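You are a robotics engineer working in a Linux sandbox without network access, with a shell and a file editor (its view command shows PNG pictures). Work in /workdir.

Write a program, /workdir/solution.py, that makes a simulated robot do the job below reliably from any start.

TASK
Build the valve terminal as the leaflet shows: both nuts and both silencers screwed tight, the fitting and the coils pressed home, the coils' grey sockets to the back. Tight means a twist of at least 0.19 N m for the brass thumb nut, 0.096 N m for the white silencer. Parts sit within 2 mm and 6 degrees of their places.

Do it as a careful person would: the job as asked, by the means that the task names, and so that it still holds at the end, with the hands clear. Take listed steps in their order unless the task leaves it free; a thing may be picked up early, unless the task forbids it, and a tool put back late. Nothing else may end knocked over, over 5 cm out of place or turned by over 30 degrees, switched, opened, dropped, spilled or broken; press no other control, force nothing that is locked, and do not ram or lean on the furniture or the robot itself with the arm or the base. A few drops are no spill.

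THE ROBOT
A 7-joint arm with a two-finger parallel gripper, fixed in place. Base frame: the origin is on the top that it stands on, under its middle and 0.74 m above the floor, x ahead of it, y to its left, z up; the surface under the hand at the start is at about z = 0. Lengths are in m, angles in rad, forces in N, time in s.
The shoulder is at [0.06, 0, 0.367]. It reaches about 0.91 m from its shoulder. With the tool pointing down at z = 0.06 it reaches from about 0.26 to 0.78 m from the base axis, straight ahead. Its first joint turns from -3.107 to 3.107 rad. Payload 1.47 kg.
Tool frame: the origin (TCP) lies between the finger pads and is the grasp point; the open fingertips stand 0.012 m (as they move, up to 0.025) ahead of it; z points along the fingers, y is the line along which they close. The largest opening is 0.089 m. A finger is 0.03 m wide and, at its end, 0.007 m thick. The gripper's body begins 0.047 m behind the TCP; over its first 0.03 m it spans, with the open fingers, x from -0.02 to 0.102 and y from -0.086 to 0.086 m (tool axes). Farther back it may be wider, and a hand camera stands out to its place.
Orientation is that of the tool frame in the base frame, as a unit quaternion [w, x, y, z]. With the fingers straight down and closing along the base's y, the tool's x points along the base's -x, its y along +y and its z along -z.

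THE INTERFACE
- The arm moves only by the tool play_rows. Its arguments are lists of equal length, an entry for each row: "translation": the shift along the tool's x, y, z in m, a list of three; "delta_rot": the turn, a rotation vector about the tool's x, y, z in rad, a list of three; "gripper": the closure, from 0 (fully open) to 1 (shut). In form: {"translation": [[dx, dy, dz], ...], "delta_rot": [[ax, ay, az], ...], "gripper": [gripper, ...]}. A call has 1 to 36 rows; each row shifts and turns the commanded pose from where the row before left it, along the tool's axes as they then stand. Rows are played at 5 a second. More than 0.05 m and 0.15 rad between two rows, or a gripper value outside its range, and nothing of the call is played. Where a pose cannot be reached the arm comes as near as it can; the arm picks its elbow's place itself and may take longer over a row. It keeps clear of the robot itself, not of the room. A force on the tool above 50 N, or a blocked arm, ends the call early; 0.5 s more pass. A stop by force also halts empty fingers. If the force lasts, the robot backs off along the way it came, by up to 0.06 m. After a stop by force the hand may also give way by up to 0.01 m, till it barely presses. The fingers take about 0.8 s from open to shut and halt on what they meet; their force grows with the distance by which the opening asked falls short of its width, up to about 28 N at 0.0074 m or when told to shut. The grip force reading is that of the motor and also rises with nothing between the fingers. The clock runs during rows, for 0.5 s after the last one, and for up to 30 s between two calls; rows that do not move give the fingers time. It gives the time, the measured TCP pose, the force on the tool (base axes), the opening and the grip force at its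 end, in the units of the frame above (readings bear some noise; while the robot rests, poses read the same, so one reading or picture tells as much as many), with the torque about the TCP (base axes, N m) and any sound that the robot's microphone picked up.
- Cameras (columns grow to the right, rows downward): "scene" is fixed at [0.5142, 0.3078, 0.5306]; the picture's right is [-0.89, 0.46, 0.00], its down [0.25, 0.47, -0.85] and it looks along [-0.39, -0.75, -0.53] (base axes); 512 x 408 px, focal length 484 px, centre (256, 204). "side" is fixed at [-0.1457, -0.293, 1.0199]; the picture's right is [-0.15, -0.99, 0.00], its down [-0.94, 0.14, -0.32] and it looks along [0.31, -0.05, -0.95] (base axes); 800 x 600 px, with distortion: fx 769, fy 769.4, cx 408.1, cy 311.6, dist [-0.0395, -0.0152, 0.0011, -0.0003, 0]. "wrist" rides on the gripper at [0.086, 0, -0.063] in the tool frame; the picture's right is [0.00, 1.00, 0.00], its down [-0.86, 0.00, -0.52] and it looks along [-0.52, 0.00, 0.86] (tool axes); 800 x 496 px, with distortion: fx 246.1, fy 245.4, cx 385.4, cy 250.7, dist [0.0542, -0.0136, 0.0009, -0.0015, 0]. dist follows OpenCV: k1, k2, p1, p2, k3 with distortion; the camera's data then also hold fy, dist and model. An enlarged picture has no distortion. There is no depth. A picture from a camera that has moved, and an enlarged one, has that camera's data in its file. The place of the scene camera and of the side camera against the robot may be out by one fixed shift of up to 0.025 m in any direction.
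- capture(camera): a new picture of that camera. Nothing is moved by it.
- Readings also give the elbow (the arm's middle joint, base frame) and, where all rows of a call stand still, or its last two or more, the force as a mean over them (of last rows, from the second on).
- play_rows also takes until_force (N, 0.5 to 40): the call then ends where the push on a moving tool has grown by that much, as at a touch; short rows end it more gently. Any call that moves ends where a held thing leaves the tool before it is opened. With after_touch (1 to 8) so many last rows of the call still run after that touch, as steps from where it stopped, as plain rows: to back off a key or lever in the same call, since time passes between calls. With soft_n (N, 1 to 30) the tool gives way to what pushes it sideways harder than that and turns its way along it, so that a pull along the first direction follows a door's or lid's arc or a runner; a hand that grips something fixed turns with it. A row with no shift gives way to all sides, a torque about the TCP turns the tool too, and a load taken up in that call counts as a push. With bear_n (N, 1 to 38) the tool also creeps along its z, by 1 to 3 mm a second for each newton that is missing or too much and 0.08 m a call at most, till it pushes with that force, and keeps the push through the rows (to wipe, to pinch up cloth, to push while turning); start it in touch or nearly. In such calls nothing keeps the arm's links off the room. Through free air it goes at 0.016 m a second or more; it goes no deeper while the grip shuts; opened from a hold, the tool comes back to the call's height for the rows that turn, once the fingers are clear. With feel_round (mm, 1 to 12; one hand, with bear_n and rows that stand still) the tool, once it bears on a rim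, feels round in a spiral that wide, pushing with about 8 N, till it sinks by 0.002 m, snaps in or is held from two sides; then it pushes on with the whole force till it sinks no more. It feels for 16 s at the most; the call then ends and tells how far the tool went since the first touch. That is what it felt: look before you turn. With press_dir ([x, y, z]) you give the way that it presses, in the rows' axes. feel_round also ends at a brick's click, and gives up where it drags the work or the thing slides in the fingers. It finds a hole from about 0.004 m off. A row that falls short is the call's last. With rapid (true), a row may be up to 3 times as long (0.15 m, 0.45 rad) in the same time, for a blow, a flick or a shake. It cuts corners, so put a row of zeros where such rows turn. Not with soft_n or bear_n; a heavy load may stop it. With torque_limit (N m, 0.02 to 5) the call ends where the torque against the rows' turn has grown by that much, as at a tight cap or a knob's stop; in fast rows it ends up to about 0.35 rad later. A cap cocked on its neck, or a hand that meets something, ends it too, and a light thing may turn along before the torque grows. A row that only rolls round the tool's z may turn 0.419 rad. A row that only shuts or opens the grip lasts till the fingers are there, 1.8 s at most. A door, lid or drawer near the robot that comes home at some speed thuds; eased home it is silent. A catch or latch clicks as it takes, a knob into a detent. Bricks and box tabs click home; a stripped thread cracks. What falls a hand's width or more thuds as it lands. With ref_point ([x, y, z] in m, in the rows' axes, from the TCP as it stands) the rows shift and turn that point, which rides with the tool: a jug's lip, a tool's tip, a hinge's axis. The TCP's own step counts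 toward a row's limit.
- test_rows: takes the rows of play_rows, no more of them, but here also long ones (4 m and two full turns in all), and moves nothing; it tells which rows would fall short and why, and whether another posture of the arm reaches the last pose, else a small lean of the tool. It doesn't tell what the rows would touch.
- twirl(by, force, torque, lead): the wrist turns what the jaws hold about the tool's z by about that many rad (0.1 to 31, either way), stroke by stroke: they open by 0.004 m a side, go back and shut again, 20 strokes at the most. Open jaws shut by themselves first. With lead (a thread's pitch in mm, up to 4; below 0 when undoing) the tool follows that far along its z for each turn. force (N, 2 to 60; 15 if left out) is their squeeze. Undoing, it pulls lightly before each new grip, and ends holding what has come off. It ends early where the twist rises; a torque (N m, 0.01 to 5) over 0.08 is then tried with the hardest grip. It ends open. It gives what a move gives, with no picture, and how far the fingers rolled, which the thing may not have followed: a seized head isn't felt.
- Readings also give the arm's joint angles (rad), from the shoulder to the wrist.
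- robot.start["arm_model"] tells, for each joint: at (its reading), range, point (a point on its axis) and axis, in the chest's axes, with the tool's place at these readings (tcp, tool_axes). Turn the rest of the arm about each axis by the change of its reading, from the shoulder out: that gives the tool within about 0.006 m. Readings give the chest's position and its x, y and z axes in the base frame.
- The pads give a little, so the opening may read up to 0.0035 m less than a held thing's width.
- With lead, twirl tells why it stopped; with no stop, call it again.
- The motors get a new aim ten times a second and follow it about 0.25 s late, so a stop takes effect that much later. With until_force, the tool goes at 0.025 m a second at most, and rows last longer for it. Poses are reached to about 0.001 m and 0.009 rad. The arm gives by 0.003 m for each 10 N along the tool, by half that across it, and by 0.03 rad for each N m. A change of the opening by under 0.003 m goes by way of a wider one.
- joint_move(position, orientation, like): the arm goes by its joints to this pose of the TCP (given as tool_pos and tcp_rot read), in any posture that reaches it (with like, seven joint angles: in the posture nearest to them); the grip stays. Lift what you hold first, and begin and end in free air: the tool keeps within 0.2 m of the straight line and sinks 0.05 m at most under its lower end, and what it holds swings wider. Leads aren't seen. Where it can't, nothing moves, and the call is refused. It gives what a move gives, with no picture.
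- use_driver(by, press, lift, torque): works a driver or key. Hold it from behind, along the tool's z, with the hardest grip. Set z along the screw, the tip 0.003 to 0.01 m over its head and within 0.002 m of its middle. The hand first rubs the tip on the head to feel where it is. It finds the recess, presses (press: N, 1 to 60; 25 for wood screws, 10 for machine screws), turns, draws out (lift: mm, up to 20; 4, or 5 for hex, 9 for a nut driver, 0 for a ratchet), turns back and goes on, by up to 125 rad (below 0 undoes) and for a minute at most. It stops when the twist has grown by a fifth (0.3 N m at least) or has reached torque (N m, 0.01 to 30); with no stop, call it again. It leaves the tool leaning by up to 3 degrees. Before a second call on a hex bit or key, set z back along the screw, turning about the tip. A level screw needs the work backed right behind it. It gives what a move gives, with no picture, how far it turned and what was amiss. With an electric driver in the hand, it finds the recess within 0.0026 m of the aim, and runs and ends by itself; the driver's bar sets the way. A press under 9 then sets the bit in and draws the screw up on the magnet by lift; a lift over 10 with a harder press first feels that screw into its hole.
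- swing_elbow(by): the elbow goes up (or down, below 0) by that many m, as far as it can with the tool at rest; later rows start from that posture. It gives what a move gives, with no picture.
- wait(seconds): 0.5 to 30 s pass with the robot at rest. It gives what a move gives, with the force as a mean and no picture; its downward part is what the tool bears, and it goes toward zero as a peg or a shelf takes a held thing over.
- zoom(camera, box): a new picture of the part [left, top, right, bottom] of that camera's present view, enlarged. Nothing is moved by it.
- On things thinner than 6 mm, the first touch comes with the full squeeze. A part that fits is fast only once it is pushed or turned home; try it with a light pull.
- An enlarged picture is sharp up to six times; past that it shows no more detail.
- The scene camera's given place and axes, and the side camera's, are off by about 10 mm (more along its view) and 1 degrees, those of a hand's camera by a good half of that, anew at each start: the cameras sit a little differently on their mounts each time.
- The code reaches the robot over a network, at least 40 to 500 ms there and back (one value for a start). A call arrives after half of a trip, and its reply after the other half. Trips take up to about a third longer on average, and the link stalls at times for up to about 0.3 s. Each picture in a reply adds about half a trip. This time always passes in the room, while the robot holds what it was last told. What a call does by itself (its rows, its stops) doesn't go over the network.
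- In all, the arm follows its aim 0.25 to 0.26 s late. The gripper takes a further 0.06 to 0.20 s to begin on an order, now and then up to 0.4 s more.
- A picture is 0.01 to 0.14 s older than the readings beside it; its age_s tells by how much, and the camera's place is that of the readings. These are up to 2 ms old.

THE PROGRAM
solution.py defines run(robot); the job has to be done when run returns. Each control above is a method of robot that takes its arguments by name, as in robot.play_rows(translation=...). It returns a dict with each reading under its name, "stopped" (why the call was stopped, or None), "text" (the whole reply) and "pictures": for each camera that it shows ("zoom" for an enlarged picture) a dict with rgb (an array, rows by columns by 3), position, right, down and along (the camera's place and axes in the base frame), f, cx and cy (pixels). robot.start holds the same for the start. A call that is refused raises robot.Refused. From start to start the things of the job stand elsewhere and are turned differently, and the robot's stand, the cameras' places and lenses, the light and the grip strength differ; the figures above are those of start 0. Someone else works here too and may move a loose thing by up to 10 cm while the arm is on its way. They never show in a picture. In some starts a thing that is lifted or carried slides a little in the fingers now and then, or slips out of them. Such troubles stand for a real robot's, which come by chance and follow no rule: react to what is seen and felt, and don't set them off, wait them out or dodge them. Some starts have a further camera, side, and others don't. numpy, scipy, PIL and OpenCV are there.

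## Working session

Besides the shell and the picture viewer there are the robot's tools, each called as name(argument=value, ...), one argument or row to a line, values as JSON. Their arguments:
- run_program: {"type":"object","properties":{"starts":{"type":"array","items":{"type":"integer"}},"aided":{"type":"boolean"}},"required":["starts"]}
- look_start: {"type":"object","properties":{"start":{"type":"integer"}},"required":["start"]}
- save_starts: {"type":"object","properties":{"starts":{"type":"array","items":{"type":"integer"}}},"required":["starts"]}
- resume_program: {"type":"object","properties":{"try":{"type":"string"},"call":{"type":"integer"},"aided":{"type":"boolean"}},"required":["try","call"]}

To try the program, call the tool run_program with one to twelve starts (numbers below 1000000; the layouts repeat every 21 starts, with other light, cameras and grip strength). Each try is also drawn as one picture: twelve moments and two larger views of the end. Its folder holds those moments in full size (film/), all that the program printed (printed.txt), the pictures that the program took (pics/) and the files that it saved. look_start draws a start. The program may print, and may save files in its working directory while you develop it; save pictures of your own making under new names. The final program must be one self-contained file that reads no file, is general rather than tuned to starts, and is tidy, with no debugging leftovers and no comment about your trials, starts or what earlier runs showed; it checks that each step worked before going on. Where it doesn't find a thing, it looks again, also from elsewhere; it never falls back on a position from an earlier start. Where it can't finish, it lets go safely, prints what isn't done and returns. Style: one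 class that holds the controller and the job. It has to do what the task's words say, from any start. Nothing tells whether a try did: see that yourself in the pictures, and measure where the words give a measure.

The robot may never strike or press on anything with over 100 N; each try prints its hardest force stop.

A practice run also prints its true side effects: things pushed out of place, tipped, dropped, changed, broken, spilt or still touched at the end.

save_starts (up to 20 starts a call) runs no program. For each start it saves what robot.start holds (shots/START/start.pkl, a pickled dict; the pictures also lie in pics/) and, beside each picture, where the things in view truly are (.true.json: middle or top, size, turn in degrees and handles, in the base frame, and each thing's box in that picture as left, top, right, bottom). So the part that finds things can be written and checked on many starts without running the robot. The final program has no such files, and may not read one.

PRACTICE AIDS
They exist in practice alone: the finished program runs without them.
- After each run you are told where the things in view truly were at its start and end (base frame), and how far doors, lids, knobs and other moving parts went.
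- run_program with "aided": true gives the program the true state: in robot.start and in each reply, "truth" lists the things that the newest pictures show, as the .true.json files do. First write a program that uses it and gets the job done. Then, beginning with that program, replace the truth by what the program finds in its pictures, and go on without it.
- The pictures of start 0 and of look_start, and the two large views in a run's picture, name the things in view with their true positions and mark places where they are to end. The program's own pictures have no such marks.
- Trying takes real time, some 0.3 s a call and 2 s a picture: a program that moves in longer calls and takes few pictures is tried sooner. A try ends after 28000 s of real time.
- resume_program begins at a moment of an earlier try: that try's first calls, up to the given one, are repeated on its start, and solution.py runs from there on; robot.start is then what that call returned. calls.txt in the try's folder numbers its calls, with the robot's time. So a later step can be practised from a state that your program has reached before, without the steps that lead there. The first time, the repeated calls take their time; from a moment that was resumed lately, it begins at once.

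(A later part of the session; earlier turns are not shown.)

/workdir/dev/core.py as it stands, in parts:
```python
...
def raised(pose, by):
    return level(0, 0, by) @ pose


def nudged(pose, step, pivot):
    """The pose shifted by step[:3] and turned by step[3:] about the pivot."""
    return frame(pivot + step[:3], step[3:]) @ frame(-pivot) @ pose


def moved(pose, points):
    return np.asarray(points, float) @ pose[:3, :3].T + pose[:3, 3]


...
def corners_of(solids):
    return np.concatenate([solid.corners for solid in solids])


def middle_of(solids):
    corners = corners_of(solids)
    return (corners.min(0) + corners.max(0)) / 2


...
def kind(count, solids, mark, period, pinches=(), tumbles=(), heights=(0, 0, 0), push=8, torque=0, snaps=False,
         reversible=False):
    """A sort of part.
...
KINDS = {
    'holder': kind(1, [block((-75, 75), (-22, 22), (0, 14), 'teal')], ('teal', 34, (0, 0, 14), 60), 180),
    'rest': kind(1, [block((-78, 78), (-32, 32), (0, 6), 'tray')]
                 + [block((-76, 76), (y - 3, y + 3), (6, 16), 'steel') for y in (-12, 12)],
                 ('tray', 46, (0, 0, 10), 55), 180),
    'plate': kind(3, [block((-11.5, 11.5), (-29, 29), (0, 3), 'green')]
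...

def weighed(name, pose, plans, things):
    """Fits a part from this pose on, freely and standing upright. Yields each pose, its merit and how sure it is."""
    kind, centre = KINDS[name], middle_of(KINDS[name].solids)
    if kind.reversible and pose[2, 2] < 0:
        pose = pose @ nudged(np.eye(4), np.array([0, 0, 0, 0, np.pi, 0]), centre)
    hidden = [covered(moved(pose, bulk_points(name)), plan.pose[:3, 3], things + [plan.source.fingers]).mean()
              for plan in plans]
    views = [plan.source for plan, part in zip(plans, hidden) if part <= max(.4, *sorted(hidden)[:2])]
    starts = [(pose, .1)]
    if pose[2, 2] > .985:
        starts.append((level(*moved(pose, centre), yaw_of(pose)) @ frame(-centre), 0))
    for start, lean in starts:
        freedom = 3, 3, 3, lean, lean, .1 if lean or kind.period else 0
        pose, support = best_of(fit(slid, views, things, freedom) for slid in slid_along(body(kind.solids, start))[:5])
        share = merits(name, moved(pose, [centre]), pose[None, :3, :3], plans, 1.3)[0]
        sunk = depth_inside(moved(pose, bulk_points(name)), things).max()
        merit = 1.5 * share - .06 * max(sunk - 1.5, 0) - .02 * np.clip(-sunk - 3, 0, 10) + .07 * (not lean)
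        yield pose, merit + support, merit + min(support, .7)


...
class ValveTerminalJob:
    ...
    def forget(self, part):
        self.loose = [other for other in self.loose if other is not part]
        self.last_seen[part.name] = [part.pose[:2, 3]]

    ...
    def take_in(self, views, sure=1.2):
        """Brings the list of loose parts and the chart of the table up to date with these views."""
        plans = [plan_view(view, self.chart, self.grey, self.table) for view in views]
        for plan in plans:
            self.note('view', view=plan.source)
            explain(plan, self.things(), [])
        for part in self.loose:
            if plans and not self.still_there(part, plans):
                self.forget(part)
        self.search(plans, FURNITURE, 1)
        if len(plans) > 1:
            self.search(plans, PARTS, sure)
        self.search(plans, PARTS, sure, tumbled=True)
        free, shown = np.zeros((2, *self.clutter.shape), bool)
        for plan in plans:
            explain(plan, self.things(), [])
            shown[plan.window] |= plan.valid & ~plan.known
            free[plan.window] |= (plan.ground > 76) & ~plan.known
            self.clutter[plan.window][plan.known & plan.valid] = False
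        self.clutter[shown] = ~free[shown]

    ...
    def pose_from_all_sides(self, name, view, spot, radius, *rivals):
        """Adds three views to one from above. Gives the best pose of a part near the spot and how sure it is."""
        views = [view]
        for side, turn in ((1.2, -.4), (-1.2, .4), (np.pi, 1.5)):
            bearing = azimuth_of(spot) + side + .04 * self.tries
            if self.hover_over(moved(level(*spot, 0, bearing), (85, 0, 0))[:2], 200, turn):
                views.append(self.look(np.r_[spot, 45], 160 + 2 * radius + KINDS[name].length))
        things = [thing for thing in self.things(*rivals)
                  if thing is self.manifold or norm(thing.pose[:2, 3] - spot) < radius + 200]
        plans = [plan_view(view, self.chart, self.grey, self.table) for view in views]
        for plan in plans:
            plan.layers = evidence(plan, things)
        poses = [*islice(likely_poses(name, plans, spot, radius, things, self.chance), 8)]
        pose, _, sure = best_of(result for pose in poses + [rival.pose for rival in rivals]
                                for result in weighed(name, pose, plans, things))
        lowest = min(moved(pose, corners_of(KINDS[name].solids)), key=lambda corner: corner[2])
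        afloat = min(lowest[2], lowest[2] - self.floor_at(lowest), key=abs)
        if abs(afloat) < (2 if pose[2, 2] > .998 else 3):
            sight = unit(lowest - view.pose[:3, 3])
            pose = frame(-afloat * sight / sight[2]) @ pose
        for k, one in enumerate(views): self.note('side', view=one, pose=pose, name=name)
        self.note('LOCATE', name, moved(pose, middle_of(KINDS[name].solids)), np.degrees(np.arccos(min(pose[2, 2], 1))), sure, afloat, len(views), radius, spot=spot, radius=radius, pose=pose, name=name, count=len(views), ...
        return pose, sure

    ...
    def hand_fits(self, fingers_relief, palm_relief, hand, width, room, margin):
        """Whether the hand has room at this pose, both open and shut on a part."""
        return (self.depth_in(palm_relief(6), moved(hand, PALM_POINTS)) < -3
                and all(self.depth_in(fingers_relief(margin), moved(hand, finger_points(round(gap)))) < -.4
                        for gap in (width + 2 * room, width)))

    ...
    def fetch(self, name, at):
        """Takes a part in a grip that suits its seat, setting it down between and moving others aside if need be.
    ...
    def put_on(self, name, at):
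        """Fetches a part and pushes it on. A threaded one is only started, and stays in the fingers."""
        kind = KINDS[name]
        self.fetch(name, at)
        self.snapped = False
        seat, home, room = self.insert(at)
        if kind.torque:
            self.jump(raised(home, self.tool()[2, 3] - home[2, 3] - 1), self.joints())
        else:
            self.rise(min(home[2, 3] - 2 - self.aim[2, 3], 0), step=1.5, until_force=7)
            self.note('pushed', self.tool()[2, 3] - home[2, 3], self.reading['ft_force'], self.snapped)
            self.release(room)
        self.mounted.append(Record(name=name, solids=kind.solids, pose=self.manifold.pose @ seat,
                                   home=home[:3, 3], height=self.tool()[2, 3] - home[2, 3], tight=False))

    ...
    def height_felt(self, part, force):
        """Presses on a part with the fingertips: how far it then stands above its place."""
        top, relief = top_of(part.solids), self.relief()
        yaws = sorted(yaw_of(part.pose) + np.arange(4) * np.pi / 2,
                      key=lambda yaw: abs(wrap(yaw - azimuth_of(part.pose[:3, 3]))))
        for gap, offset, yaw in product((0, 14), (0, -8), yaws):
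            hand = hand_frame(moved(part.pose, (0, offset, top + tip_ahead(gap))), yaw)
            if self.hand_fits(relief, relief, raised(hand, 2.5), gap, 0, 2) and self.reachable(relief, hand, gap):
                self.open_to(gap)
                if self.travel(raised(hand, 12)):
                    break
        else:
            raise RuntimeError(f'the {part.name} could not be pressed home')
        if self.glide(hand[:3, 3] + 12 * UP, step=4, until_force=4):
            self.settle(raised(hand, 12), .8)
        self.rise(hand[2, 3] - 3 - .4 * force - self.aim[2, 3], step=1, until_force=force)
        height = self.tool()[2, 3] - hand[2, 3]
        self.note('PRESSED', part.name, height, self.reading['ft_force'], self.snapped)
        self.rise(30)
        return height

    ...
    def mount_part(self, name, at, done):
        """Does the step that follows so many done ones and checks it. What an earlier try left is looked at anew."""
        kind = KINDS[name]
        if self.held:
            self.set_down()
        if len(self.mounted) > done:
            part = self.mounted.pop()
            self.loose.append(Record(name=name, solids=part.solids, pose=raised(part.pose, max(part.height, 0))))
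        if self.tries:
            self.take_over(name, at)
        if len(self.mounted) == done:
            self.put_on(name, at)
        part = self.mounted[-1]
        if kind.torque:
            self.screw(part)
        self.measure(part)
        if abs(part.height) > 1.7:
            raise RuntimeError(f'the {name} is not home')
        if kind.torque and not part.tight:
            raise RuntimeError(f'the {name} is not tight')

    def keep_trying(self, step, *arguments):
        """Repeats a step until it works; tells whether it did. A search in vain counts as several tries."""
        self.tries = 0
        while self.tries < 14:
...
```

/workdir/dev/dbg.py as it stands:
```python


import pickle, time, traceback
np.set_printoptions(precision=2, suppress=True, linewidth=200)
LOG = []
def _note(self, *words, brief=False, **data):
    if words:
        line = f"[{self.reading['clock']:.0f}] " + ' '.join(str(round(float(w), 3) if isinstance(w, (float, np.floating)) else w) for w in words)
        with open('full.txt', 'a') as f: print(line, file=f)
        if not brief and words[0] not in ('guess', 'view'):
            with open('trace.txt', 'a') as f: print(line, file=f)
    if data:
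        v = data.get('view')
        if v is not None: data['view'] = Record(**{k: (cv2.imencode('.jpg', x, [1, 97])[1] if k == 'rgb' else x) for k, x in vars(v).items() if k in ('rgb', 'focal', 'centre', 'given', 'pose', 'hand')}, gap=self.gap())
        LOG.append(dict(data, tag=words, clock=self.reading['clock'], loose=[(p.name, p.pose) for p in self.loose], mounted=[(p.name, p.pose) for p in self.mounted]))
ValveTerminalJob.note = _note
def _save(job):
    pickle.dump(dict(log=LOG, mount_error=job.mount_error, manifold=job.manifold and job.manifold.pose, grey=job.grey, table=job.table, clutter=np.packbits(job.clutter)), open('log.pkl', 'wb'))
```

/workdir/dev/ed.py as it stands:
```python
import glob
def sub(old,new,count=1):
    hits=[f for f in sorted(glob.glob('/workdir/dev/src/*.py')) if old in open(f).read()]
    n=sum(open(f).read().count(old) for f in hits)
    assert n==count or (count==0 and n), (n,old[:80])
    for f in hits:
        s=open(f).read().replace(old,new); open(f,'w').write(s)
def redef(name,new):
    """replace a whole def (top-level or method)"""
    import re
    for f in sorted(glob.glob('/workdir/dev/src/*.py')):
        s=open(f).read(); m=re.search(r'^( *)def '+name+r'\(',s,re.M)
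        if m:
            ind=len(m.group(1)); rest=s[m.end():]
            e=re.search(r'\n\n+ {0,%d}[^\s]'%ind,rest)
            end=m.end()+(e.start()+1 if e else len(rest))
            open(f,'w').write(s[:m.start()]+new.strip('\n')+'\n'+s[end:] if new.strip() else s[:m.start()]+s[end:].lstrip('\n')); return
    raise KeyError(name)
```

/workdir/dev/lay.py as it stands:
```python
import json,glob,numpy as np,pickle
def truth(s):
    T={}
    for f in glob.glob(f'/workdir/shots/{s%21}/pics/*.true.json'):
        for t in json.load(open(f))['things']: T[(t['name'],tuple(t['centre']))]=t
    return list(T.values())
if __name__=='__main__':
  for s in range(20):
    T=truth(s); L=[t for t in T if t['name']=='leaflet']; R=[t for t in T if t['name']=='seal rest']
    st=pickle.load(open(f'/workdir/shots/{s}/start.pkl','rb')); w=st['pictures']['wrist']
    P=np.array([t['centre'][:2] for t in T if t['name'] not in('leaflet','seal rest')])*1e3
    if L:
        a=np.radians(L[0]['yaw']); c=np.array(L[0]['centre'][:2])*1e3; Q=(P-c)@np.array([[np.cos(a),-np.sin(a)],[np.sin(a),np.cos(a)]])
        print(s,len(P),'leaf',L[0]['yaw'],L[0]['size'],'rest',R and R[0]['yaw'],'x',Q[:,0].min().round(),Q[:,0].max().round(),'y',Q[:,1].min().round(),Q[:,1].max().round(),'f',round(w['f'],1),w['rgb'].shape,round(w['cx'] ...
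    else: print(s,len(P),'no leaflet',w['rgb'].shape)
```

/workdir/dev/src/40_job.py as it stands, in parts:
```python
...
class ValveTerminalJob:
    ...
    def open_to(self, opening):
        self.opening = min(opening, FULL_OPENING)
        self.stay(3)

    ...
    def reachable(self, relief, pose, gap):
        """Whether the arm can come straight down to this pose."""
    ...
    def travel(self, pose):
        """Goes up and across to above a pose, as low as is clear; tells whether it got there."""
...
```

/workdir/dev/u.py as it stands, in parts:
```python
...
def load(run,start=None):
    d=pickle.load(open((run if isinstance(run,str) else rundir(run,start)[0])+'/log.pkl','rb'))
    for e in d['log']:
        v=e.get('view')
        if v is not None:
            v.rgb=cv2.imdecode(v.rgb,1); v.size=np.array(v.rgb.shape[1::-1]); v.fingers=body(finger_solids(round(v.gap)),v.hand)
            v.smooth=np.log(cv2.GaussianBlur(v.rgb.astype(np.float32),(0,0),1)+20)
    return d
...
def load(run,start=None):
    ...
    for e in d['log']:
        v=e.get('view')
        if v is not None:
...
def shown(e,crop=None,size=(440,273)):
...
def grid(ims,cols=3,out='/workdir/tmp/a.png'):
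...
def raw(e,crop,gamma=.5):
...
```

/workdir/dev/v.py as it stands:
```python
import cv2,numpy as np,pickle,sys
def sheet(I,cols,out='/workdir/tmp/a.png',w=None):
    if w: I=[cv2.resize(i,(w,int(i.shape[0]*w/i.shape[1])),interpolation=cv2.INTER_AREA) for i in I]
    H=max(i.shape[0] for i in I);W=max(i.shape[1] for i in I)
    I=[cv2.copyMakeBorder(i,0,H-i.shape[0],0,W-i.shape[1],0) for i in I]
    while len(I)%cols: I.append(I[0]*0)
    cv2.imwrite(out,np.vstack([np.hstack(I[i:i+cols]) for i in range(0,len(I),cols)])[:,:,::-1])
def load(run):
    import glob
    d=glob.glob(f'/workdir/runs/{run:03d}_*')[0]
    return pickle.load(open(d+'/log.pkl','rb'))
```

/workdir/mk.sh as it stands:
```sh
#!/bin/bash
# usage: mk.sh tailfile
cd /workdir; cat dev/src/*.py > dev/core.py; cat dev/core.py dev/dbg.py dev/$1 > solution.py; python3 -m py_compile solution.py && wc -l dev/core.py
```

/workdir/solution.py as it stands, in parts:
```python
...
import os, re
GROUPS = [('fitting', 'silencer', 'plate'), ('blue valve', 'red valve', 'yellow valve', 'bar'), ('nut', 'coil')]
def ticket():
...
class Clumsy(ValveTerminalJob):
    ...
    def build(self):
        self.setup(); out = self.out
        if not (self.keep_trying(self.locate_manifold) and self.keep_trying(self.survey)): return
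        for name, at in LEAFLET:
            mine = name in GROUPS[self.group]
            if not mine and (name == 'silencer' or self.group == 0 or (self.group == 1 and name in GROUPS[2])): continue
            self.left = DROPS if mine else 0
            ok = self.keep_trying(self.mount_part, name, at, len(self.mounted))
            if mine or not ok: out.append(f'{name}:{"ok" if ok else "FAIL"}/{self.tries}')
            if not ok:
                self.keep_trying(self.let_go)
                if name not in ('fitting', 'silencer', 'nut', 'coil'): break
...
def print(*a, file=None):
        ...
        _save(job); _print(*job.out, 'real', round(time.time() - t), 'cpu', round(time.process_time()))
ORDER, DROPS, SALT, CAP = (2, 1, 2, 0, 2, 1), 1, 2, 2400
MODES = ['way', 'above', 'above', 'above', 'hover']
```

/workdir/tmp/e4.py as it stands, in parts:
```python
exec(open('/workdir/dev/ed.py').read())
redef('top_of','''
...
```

```bash
cd /workdir && cat > tmp/q.py <<'EOF'
exec(open('/workdir/dev/u.py').read())
d=load(29,14); E=[e for e in d['log'] if e['tag'][0]=='VERIFY' and 'yellow' in e['tag'][1]]
ims=[shown(E[0],crop=500),raw(E[0],500,.8)]
d=load(29,10); E=[e for e in d['log'] if e['tag'][0]=='VERIFY' and 'coil' in e['tag'][1]]
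ims+=[raw(e,260) for e in E]
E=[e for e in d['log'] if e['tag'][0]=='near' and 'coil' in e['tag'][1]]
print([(round(e['clock']),round(e['pose'][2,2],2)) for e in E])
ims+=[raw(e,260) for e in E][:7]
grid(ims,4)
EOF
python3 tmp/q.py; grep -E "VERIFY|PRESSED|pushed|plan coil|set down" runs/029_start10/trace.txt | tail -24 | cut -c1-120
```

```text
[(1249, np.float64(1.0)), (1334, np.float64(1.0)), (1375, np.float64(1.0)), (1464, np.float64(-0.01)), (1520, np.float64(0.03)), (1565, np.float64(1.0)), (1651, np.float64(0.03)), (1700, np.float64(0.03)), (1742, np.float64(1.0))]
[1024] set down nut [ 401.97 -330.49   -1.59] 1.0
[1236] VERIFY nut [-0.   0.  -0.6] [-0.01  0.01  0.  ] 0.926
[1241] plan coil -7.509 -1 pitch 0.0 roll 0 side 6 room 7 width 22.6
[1326] plan coil -7.264 -1 pitch 0.0 roll 0 side -6 room 7 width 22.6
[1358] pushed 0.072 [0.4, 0.4, 2.0] True
[1362] VERIFY coil [-0.   -0.   -0.09] [0.   0.03 0.02] 0.646
[1368] plan coil -9.617 -1 pitch 0.0 roll 0 side 0 room 7 width 22.6
[1431] PRESSED coil -0.744 [-0.9, -0.7, 4.1] True
[1433] VERIFY coil [0.   0.01 1.24] [0.07 0.   0.12] 0.783
[1448] plan coil 38.485 3 pitch 0.0 roll 0 side 0 room 7 width 26.3
[1471] plan coil 13.324 1 pitch 0.0 roll 0 side 0 room 7 width 33.6
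[1485] set down coil [454.97  90.99  12.45] -0.002
[1505] plan coil 4.81 0 pitch -33.0 roll 0 side 0 room 7 width 33.6
[1547] set down coil [470.04  92.97  -0.35] 1.0
[1556] plan coil -6.976 -1 pitch 0.0 roll 0 side 6 room 7 width 22.6
[1635] plan coil 38.594 3 pitch -8.0 roll 0 side 0 room 7 width 26.3
[1658] plan coil 13.325 1 pitch 0.0 roll 0 side 0 room 7 width 33.6
[1670] set down coil [526.33  19.35  14.47] -0.001
[1684] plan coil 6.209 0 pitch -33.0 roll 0 side 2 room 7 width 33.6
[1726] set down coil [524.05  41.39   0.12] 1.0
[1734] plan coil -6.974 -1 pitch 0.0 roll 0 side 6 room 7 width 22.6
[1764] pushed -0.422 [-0.3, 0.1, -0.1] False
[1767] VERIFY coil [-0.    0.01 -0.32] [ 0.04 -0.01 -0.01] 0.709
[1782] PRESSED coil -0.121 [-0.9, -0.1, 2.7] False
```

View /workdir/tmp/a.png

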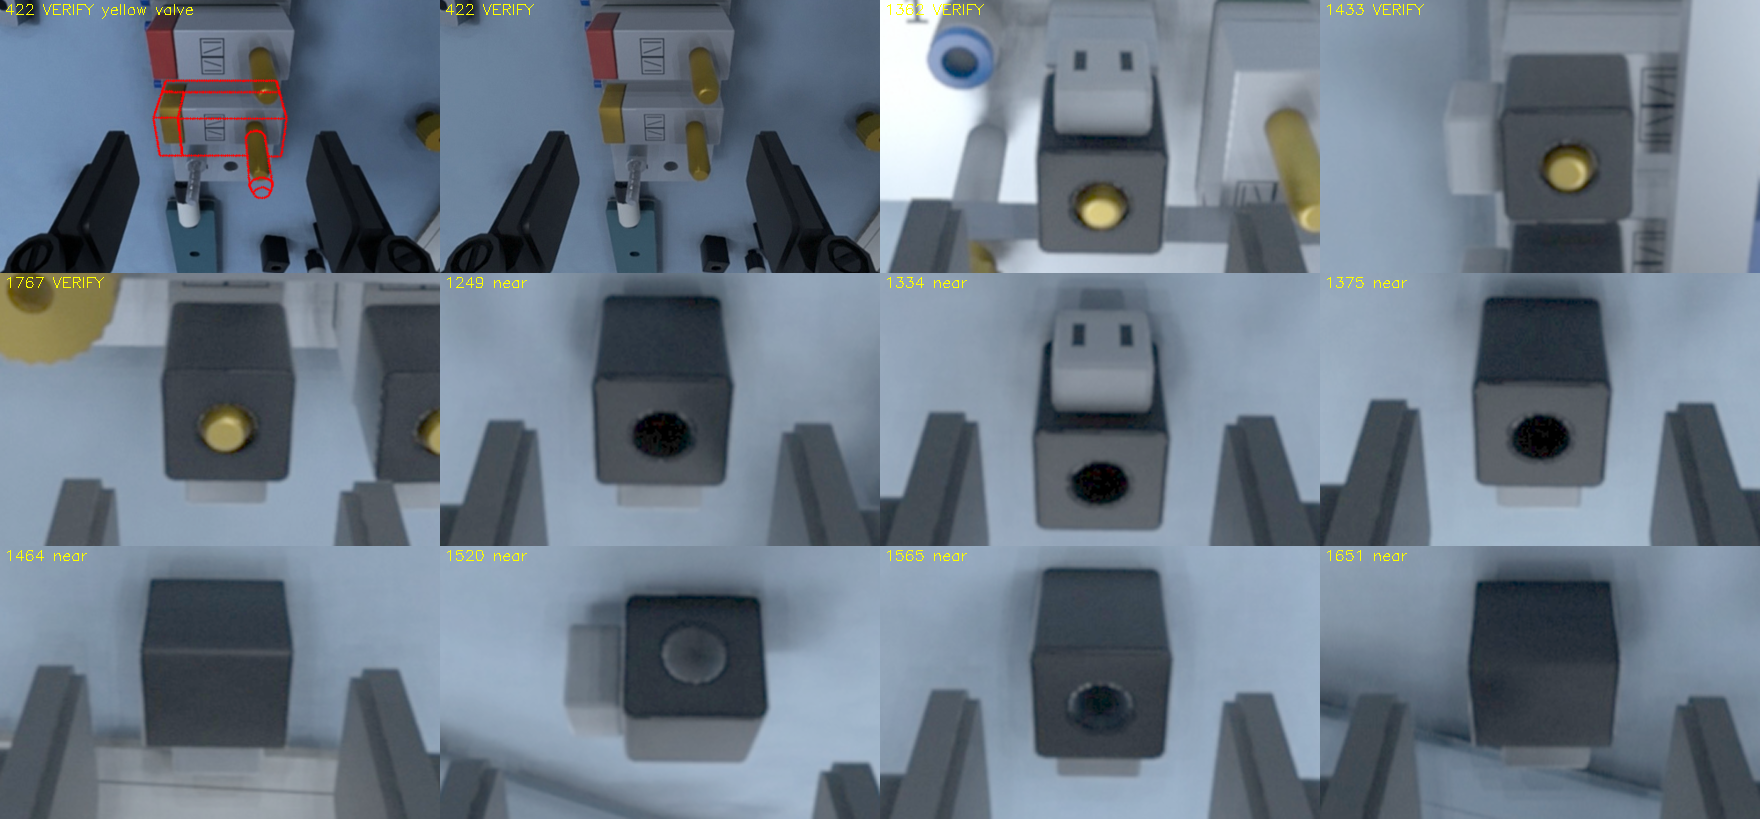

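```bash
cd /workdir && cat > tmp/q.py <<'EOF'
exec(open('/workdir/dev/u.py').read())
d=load(29,10); ims=[]
E=[e for e in d['log'] if e['tag'][0] in('near','inspect','steady') and e.get('name')=='coil' and e['pose'][2,2]>.99]
print([(round(e['clock']),e['tag'][0]) for e in E])
for e in E:
    if e['clock']<1340 or e['clock']>1550: ims.append(raw(e,130 if e['tag'][0]=='inspect' else 260,.45))
grid(ims[:12],4)
EOF
python3 tmp/q.py
```

```text
[(1241, 'inspect'), (1249, 'near'), (1324, 'inspect'), (1326, 'inspect'), (1334, 'near'), (1346, 'steady'), (1368, 'inspect'), (1375, 'near'), (1535, 'steady'), (1556, 'inspect'), (1565, 'near'), (1715, 'steady'), (1734, 'inspect'), (1742, 'near'), (1753, 'steady')]
```

View /workdir/tmp/a.png

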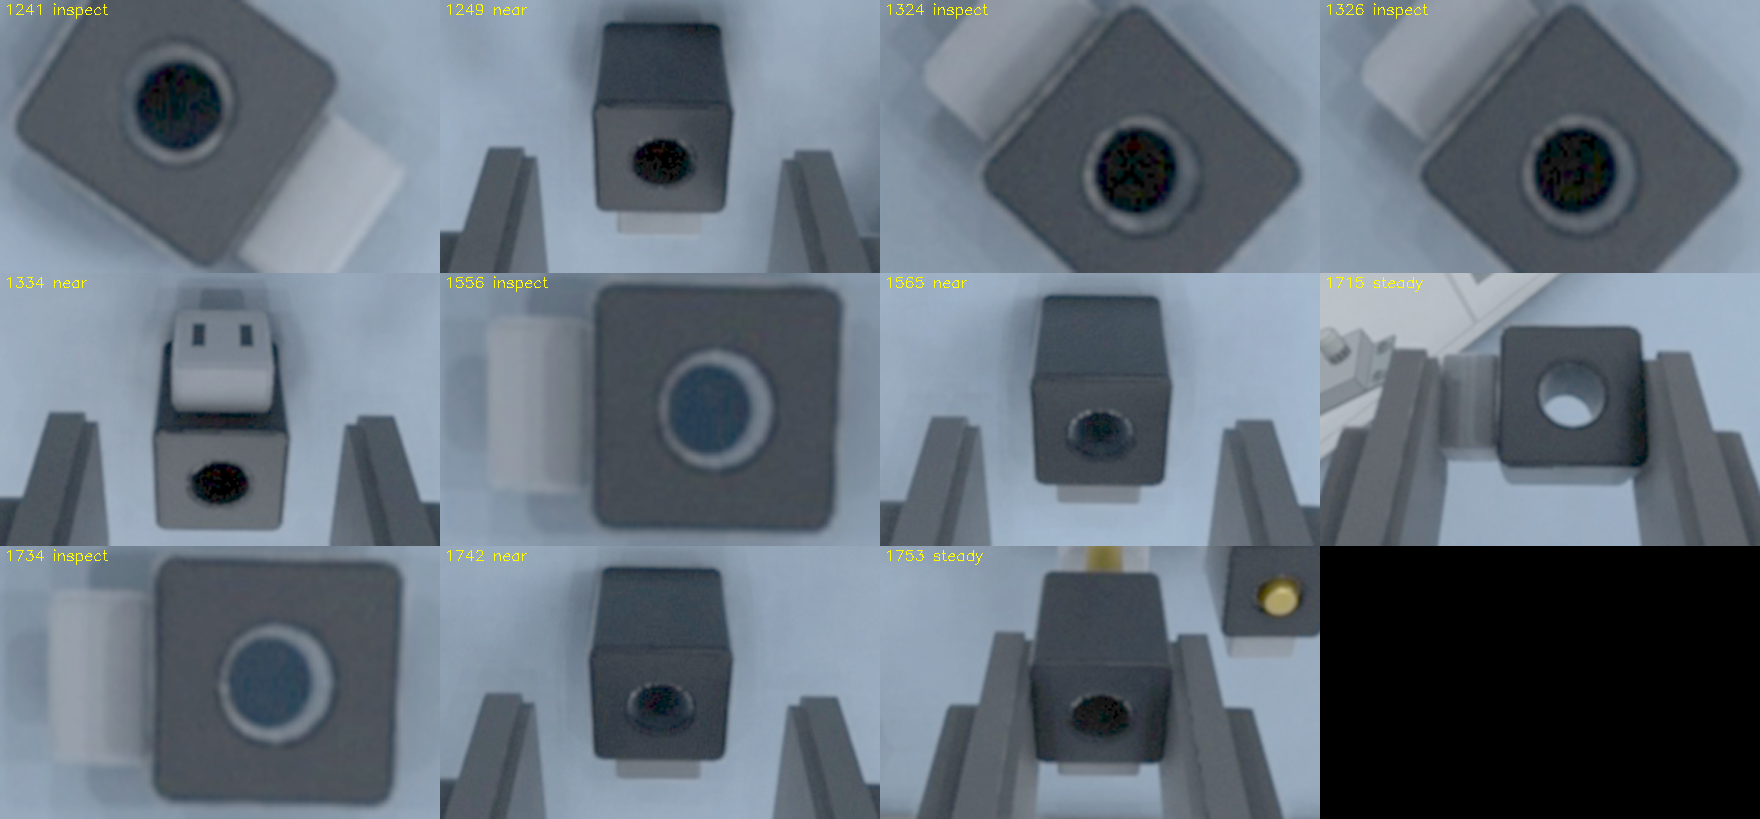

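```bash
cd /workdir && grep -h -E "PRESSED (coil|fitting)" runs/02[0-9]_start*/trace.txt | grep False | cut -c1-80; grep -h -c "pushed" runs/02[0-9]_start*/trace.txt | paste -sd+ | bc; cat > tmp/e1.py <<'EOF'
exec(open('/workdir/dev/ed.py').read())
sub('''            if self.hand_fits(relief, relief, raised(hand, 2.5), gap, 0, 2) and self.reachable(relief, hand, gap):
                self.open_to(gap)
                if self.travel(raised(hand, 12)):
                    break
        else:
            raise RuntimeError(f'the {part.name} could not be pressed home')
''','''            if (self.hand_fits(relief, relief, raised(hand, 2.5), gap, 0, 2) and self.reachable(relief, hand, gap)
                    and self.travel(raised(hand, 12))):
                break
        else:
            raise RuntimeError(f'the {part.name} could not be pressed home')
        self.open_to(gap)
''')
sub('''    if kind.reversible and pose[2, 2] < 0:
        pose = pose @ nudged(np.eye(4), np.array([0, 0, 0, 0, np.pi, 0]), centre)
''','''    if kind.reversible and pose[2, 2] < 0:
        pose = turned_over(name, pose)
''')
sub('''def weighed(name''','''def turned_over(name, pose):
    """The pose with top and foot swapped, in which a reversible part looks just the same."""
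    return pose @ nudged(np.eye(4), np.array([0, 0, 0, 0, np.pi, 0]), middle_of(KINDS[name].solids))


def weighed(name''')
sub('''        lowest = min(moved(pose, corners_of(KINDS[name].solids)), key''','''        if KINDS[name].reversible and any(pose[:3, 2] @ rival.pose[:3, 2] < -.5 for rival in rivals):
            pose = turned_over(name, pose)
        lowest = min(moved(pose, corners_of(KINDS[name].solids)), key''')
sub('''        self.fetch(name, at)
        self.snapped = False
''','''        self.fetch(name, at)
''')
sub('''        self.forget(part)
        self.held = Record(''','''        self.forget(part)
        self.snapped = False
        self.held = Record(''')
sub('''            raise RuntimeError(f'the {name} is not tight')
''','''            raise RuntimeError(f'the {name} is not tight')
        if kind.snaps and kind.reversible and not self.snapped:
            part.pose = turned_over(name, part.pose)
            raise RuntimeError(f'the {name} does not snap in and has to be turned over')
''')
EOF
python3 tmp/e1.py; cat dev/src/35_grip.py; sed -n 90,200p dev/src/30_find.py
```

```text
[1782] PRESSED coil -0.121 [-0.9, -0.1, 2.7] False


# Ways to take hold

END_TO_END = 3   # counts as that many quarter turns from upright
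PITCHES = np.radians((0, 8, -8, 16, -16, 25, -25, 33, -33, 45, 57))
LEEWAYS = ((0, 7, 3), (1.5, 4.5, 2), (4, 2.5, 1))   # cost, room between pad and part, room around the fingers


def grasps(part):
    """Every pose of the hand that has the part between its pads, with a cost that favours plain ones."""
    kind, up = KINDS[part.name], part.pose[:3, 2]
    for rank, hold in enumerate(kind.pinches):
        if hold.bite < .9 and 5 < part.pose[2, 3] < DECK - 5 and up[2] > .998:
            continue
        across = part.pose[:3, hold.axis] if kind.period or hold.axis == 2 else unit(np.cross(up, UP))
        if abs(across[2]) > .72:
            continue
        if not kind.period and abs(up[2]) > .97:
            bearings = [(yaw, 0) for yaw in np.arange(24) * np.pi / 12]
        else:
            slope = np.arcsin(across[2]) * (abs(across[2]) > .12)
            bearings = [(np.arctan2(across[1], across[0]) + side * np.pi / 2, -side * slope) for side in (-1, 1)]
        point = moved(part.pose, hold.point)
        leans = list(product(PITCHES, [0], (0, 6, -6, 11, -11), [0]))
        if hold.axis == 2:
            leans = product(PITCHES[:7], [0], (0, 6, -6, 11, -11), (0, 2.5))
        elif up[2] < .7:
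            leans += product(np.radians((57, -33)), [0], (0, 2, -2, 4, -4, 6, -6), (1.5, 3, 5, 6.5))
        elif kind.period and hold.width < 25 and hold.bite > 3:
            leans += product(PITCHES[:5], (-.24, .24), [0], [2.4])
        for (yaw, slope), (pitch, roll, side, short) in product(bearings, leans):
            hand = (hand_frame(point, yaw) @ frame(turn=(slope, 0, 0)) @ frame(turn=(0, pitch, 0))
                    @ frame(turn=(roll, 0, 0)) @ frame((-side, 0, hold.bite - short - tip_ahead(hold.width))))
            cost = (rank * .7 + (abs(pitch) + abs(slope)) * 5 + abs(roll) * 21 + (abs(side) + short) * .4
                    + abs(wrap(yaw - azimuth_of(point))) * .4)
            yield cost, Record(hand=hand, hold=hold, side=side, roll=roll)


def gripped(part, hand, hold):
    """The part's pose in the tool frame once the pads have centred it and squared it up."""
    pose = inv(hand) @ part.pose
    pivot, pads = moved(pose, hold.point), np.array([0., 1, 0])
    faced = KINDS[part.name].period or hold.axis == 2
    across = pose[:3, hold.axis] if faced else unit(pads - pose[:3, 2] * pose[1, 2])
    return nudged(pose, np.r_[0, -pivot[1], 0, np.cross(across * np.sign(across[1]), pads)], pivot)


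def rested(solids, grip, quarters):
    """The hand's pose that rests a held part on the level above the origin, that many quarter turns from upright.

    A part that is held end to end can only be laid down, or tipped over if it stands on edge.
    """
    pitch = np.arctan2(grip[0, 2], -grip[2, 2])
    pitch -= quarters * np.sign(pitch) * np.pi / 2
    if quarters == END_TO_END:
        pitch = wrap(4 * np.arctan2(grip[0, 0], -grip[2, 0])) / 4
    hand = hand_frame((0, 0, 0), 0, pitch)
    if quarters == END_TO_END and np.ptp(corners_of(solids), axis=0).argmin() == 2 and top_of(solids) < 15:
        hand = hand @ frame(turn=(.9, 0, 0))
    corners = moved(hand @ grip, corners_of(solids))
    return frame((*-corners.mean(0)[:2], -corners[:, 2].min())) @ hand


def sag(hand, gap):
    """How far the hand reaches below the table's top."""
    return -moved(hand, np.r_[finger_points(gap), PALM_POINTS + (0, 0, 3)])[:, 2].min()
    """Counts the known bodies as ground, and keeps the colours of the taken ones from passing for another part's."""
    plan.known = grown(paint(plan, known, plan.valid.shape), 2)
    labels = paint(plan, taken, plan.valid.shape)
    plan.open = {'ground': plan.ground + np.uint8(128) * ~plan.valid}
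    plan.open['ground'][plan.known] = 242
    for code, name in enumerate(COLOURS, 1):
        plan.open[name] = plan.tints[name].copy()
        plan.open[name][grown(labels, 1) if name in NEUTRAL else grown(labels == code, 3)] //= 3


def seeds(plan, colour, size):
    """Pixels where the plan view has a patch of that colour, about that many mm across, with ground around it."""
    angles = np.arange(24) * np.pi / 12
    kept = []
    for pixel in peaks(cv2.GaussianBlur(np.float32(plan.open[colour]), (0, 0), size / 3), 107, size + 1)[:, ::-1]:
        ring = pixel + (10 + size) * np.c_[np.cos(angles), np.sin(angles)]
        if sample(plan.open['ground'], ring[None]).mean() > 128 and all(
                norm(pixel - other) > 1.2 * size for other in kept):
            kept.append(pixel)
    return kept


def obliqueness(plan, points):
    """How slantwise the plan view sees these points; infinite unless it shows them all."""
    pixels = project(plan, points)
    if not inside(plan, pixels).all() or not plan.valid[tuple(pixels[:, ::-1].astype(int).T)].all():
        return np.inf
    return norm(pixels.mean(0) - plan.centre) / plan.focal


def likeness(plan, thing, reach):
    """How well the colours fit a body that may be shifted by up to reach mm, and its best pose."""
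    middle = moved(thing.pose, middle_of(thing.solids))
    pixels = project(plan, moved(thing.pose, corners_of(thing.solids)))
    corner = np.floor(pixels.min(0)).astype(int) - 7
    size = np.ceil(pixels.max(0)).astype(int) + 7 - corner
    labels = paint(plan, [thing], size[::-1], corner)
    masks = {COLOURS[code - 1]: labels == code for code in np.unique(labels) if code}
    shares = {name: mask.sum() ** (.3 if name == 'hole' else .45) for name, mask in masks.items()}
    shares = {name: share / sum(shares.values()) for name, share in shares.items()}
    masks['ground'], shares['ground'] = grown(labels, 6) & ~grown(labels, 2), 1
    crop = np.float32(np.c_[np.eye(2), reach - corner])
    scores = np.prod([(.1 + .9 * cv2.matchTemplate(
        np.float32(cv2.warpAffine(plan.open[name], crop, (size + 2 * reach).tolist(), flags=cv2.INTER_NEAREST)),
        np.float32(mask / mask.sum() / 255), cv2.TM_CCORR)) ** shares[name] for name, mask in masks.items()], axis=0)
    _, score, _, best = cv2.minMaxLoc(scores)
    shift = onto_plane(plan, [project(plan, middle) + best - reach], middle[2])[0] - middle
    return score, frame(shift) @ thing.pose


def lying(solids, turn):
    """The pose of a body turned over like this, resting on the level with its middle above the origin."""
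    pose = frame(turn=np.radians(turn)) @ frame(-middle_of(solids))
    return raised(pose, -moved(pose, corners_of(solids))[:, 2].min())


def match(plan, name, pixel, floor, tumble, reach):
    """The best score and pose of a part that lies like this with its telling patch near the pixel."""
    solids, period = KINDS[name].solids, KINDS[name].period
    rest = raised(lying(solids, tumble), floor)
    mark = moved(rest, KINDS[name].mark[2])
    if rest[2, 2] ** 2 < .5:
        period = 2 * np.pi
    step = min(np.radians(20), 20 / np.ptp(corners_of(solids), axis=0).max())

    def best(yaws, spot, pivot, reach):
        return max((likeness(plan, body(solids, level(*spot[:2], 0, yaw) @ level(*-pivot[:2]) @ rest), reach) + (yaw,)
                    for yaw in yaws), key=lambda result: result[0])

    score, pose, yaw = best(np.arange(0, period + 1e-3, step), onto_plane(plan, [pixel], mark[2])[0], mark, reach)
    if score > .3:
        yaws = yaw + step * np.linspace(-.6, .6, 7) if period else [0]
        score, pose, yaw = best(yaws, moved(pose, middle_of(solids)), np.zeros(3), 6)
    return score, pose


def leanings(part, tilt):
    """A part as it is, and propped up by this tilt in each of the ways it might be."""
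    middle, axes = moved(part.pose, middle_of(part.solids)), part.pose[:3, :3].T
    hinges = axes[np.argsort(np.abs(axes[:, 2]))[:2]]
    if not KINDS[part.name].period and axes[2, 2] ** 2 < .75:
        hinges = [unit(np.cross(UP, axes[2]))]
    turns = [np.zeros(3)] + [hinge * side for hinge, side in product(hinges, (tilt, -tilt))]
    return [body(part.solids, nudged(part.pose, np.r_[0, 0, 0, turn], middle)) for turn in turns]


def slid_along(thing):
    """A body and, if it is long and so may have been mistaken lengthwise, copies slid along its length."""
    size = np.ptp(corners_of(thing.solids), axis=0)
    steps = int(size[:2].max() / size[:2].min())
    return [body(thing.solids, thing.pose @ frame(np.eye(3)[size[:2].argmax()] * 4 * step))
            for step in sorted(range(1 - steps, steps), key=abs)]


def freedom_of(name, pose, height=.3):
    """How far a fit may shift and turn a part that lies on something."""
    spin, lean = .1 if KINDS[name].period else 1e-4, .003
    if pose[2, 2] ** 2 < .996:
        spin, lean, height = .15, .15, max(height, 3)
    return 4, 4, height, lean, lean, spinbash: bc: command not found
```

```bash
cd /workdir && python3 - <<'EOF'
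s=open('dev/t_drop.py').read()
s=s.replace("('nut', 'coil')]","('nut', 'coil'), ('flip',)]")
s=s.replace("""            ok = self.keep_trying(self.mount_part""","""            if self.group == 3 and name == 'coil':
                mine = True; c = min((p for p in self.loose if p.name == 'coil'), key=self.distance_from_manifold); c.pose = turned_over('coil', c.pose)
            ok = self.keep_trying(self.mount_part""")
s=s.replace("(2, 1, 2, 0, 2, 1), 1, 2, 2400","(3, 2, 3, 2, 1, 2), 1, 3, 2700")
open('dev/t_drop.py','w').write(s)
EOF
rm -rf tmp/grp/*; ./mk.sh t_drop.py
```

```text
1978 dev/core.py
```

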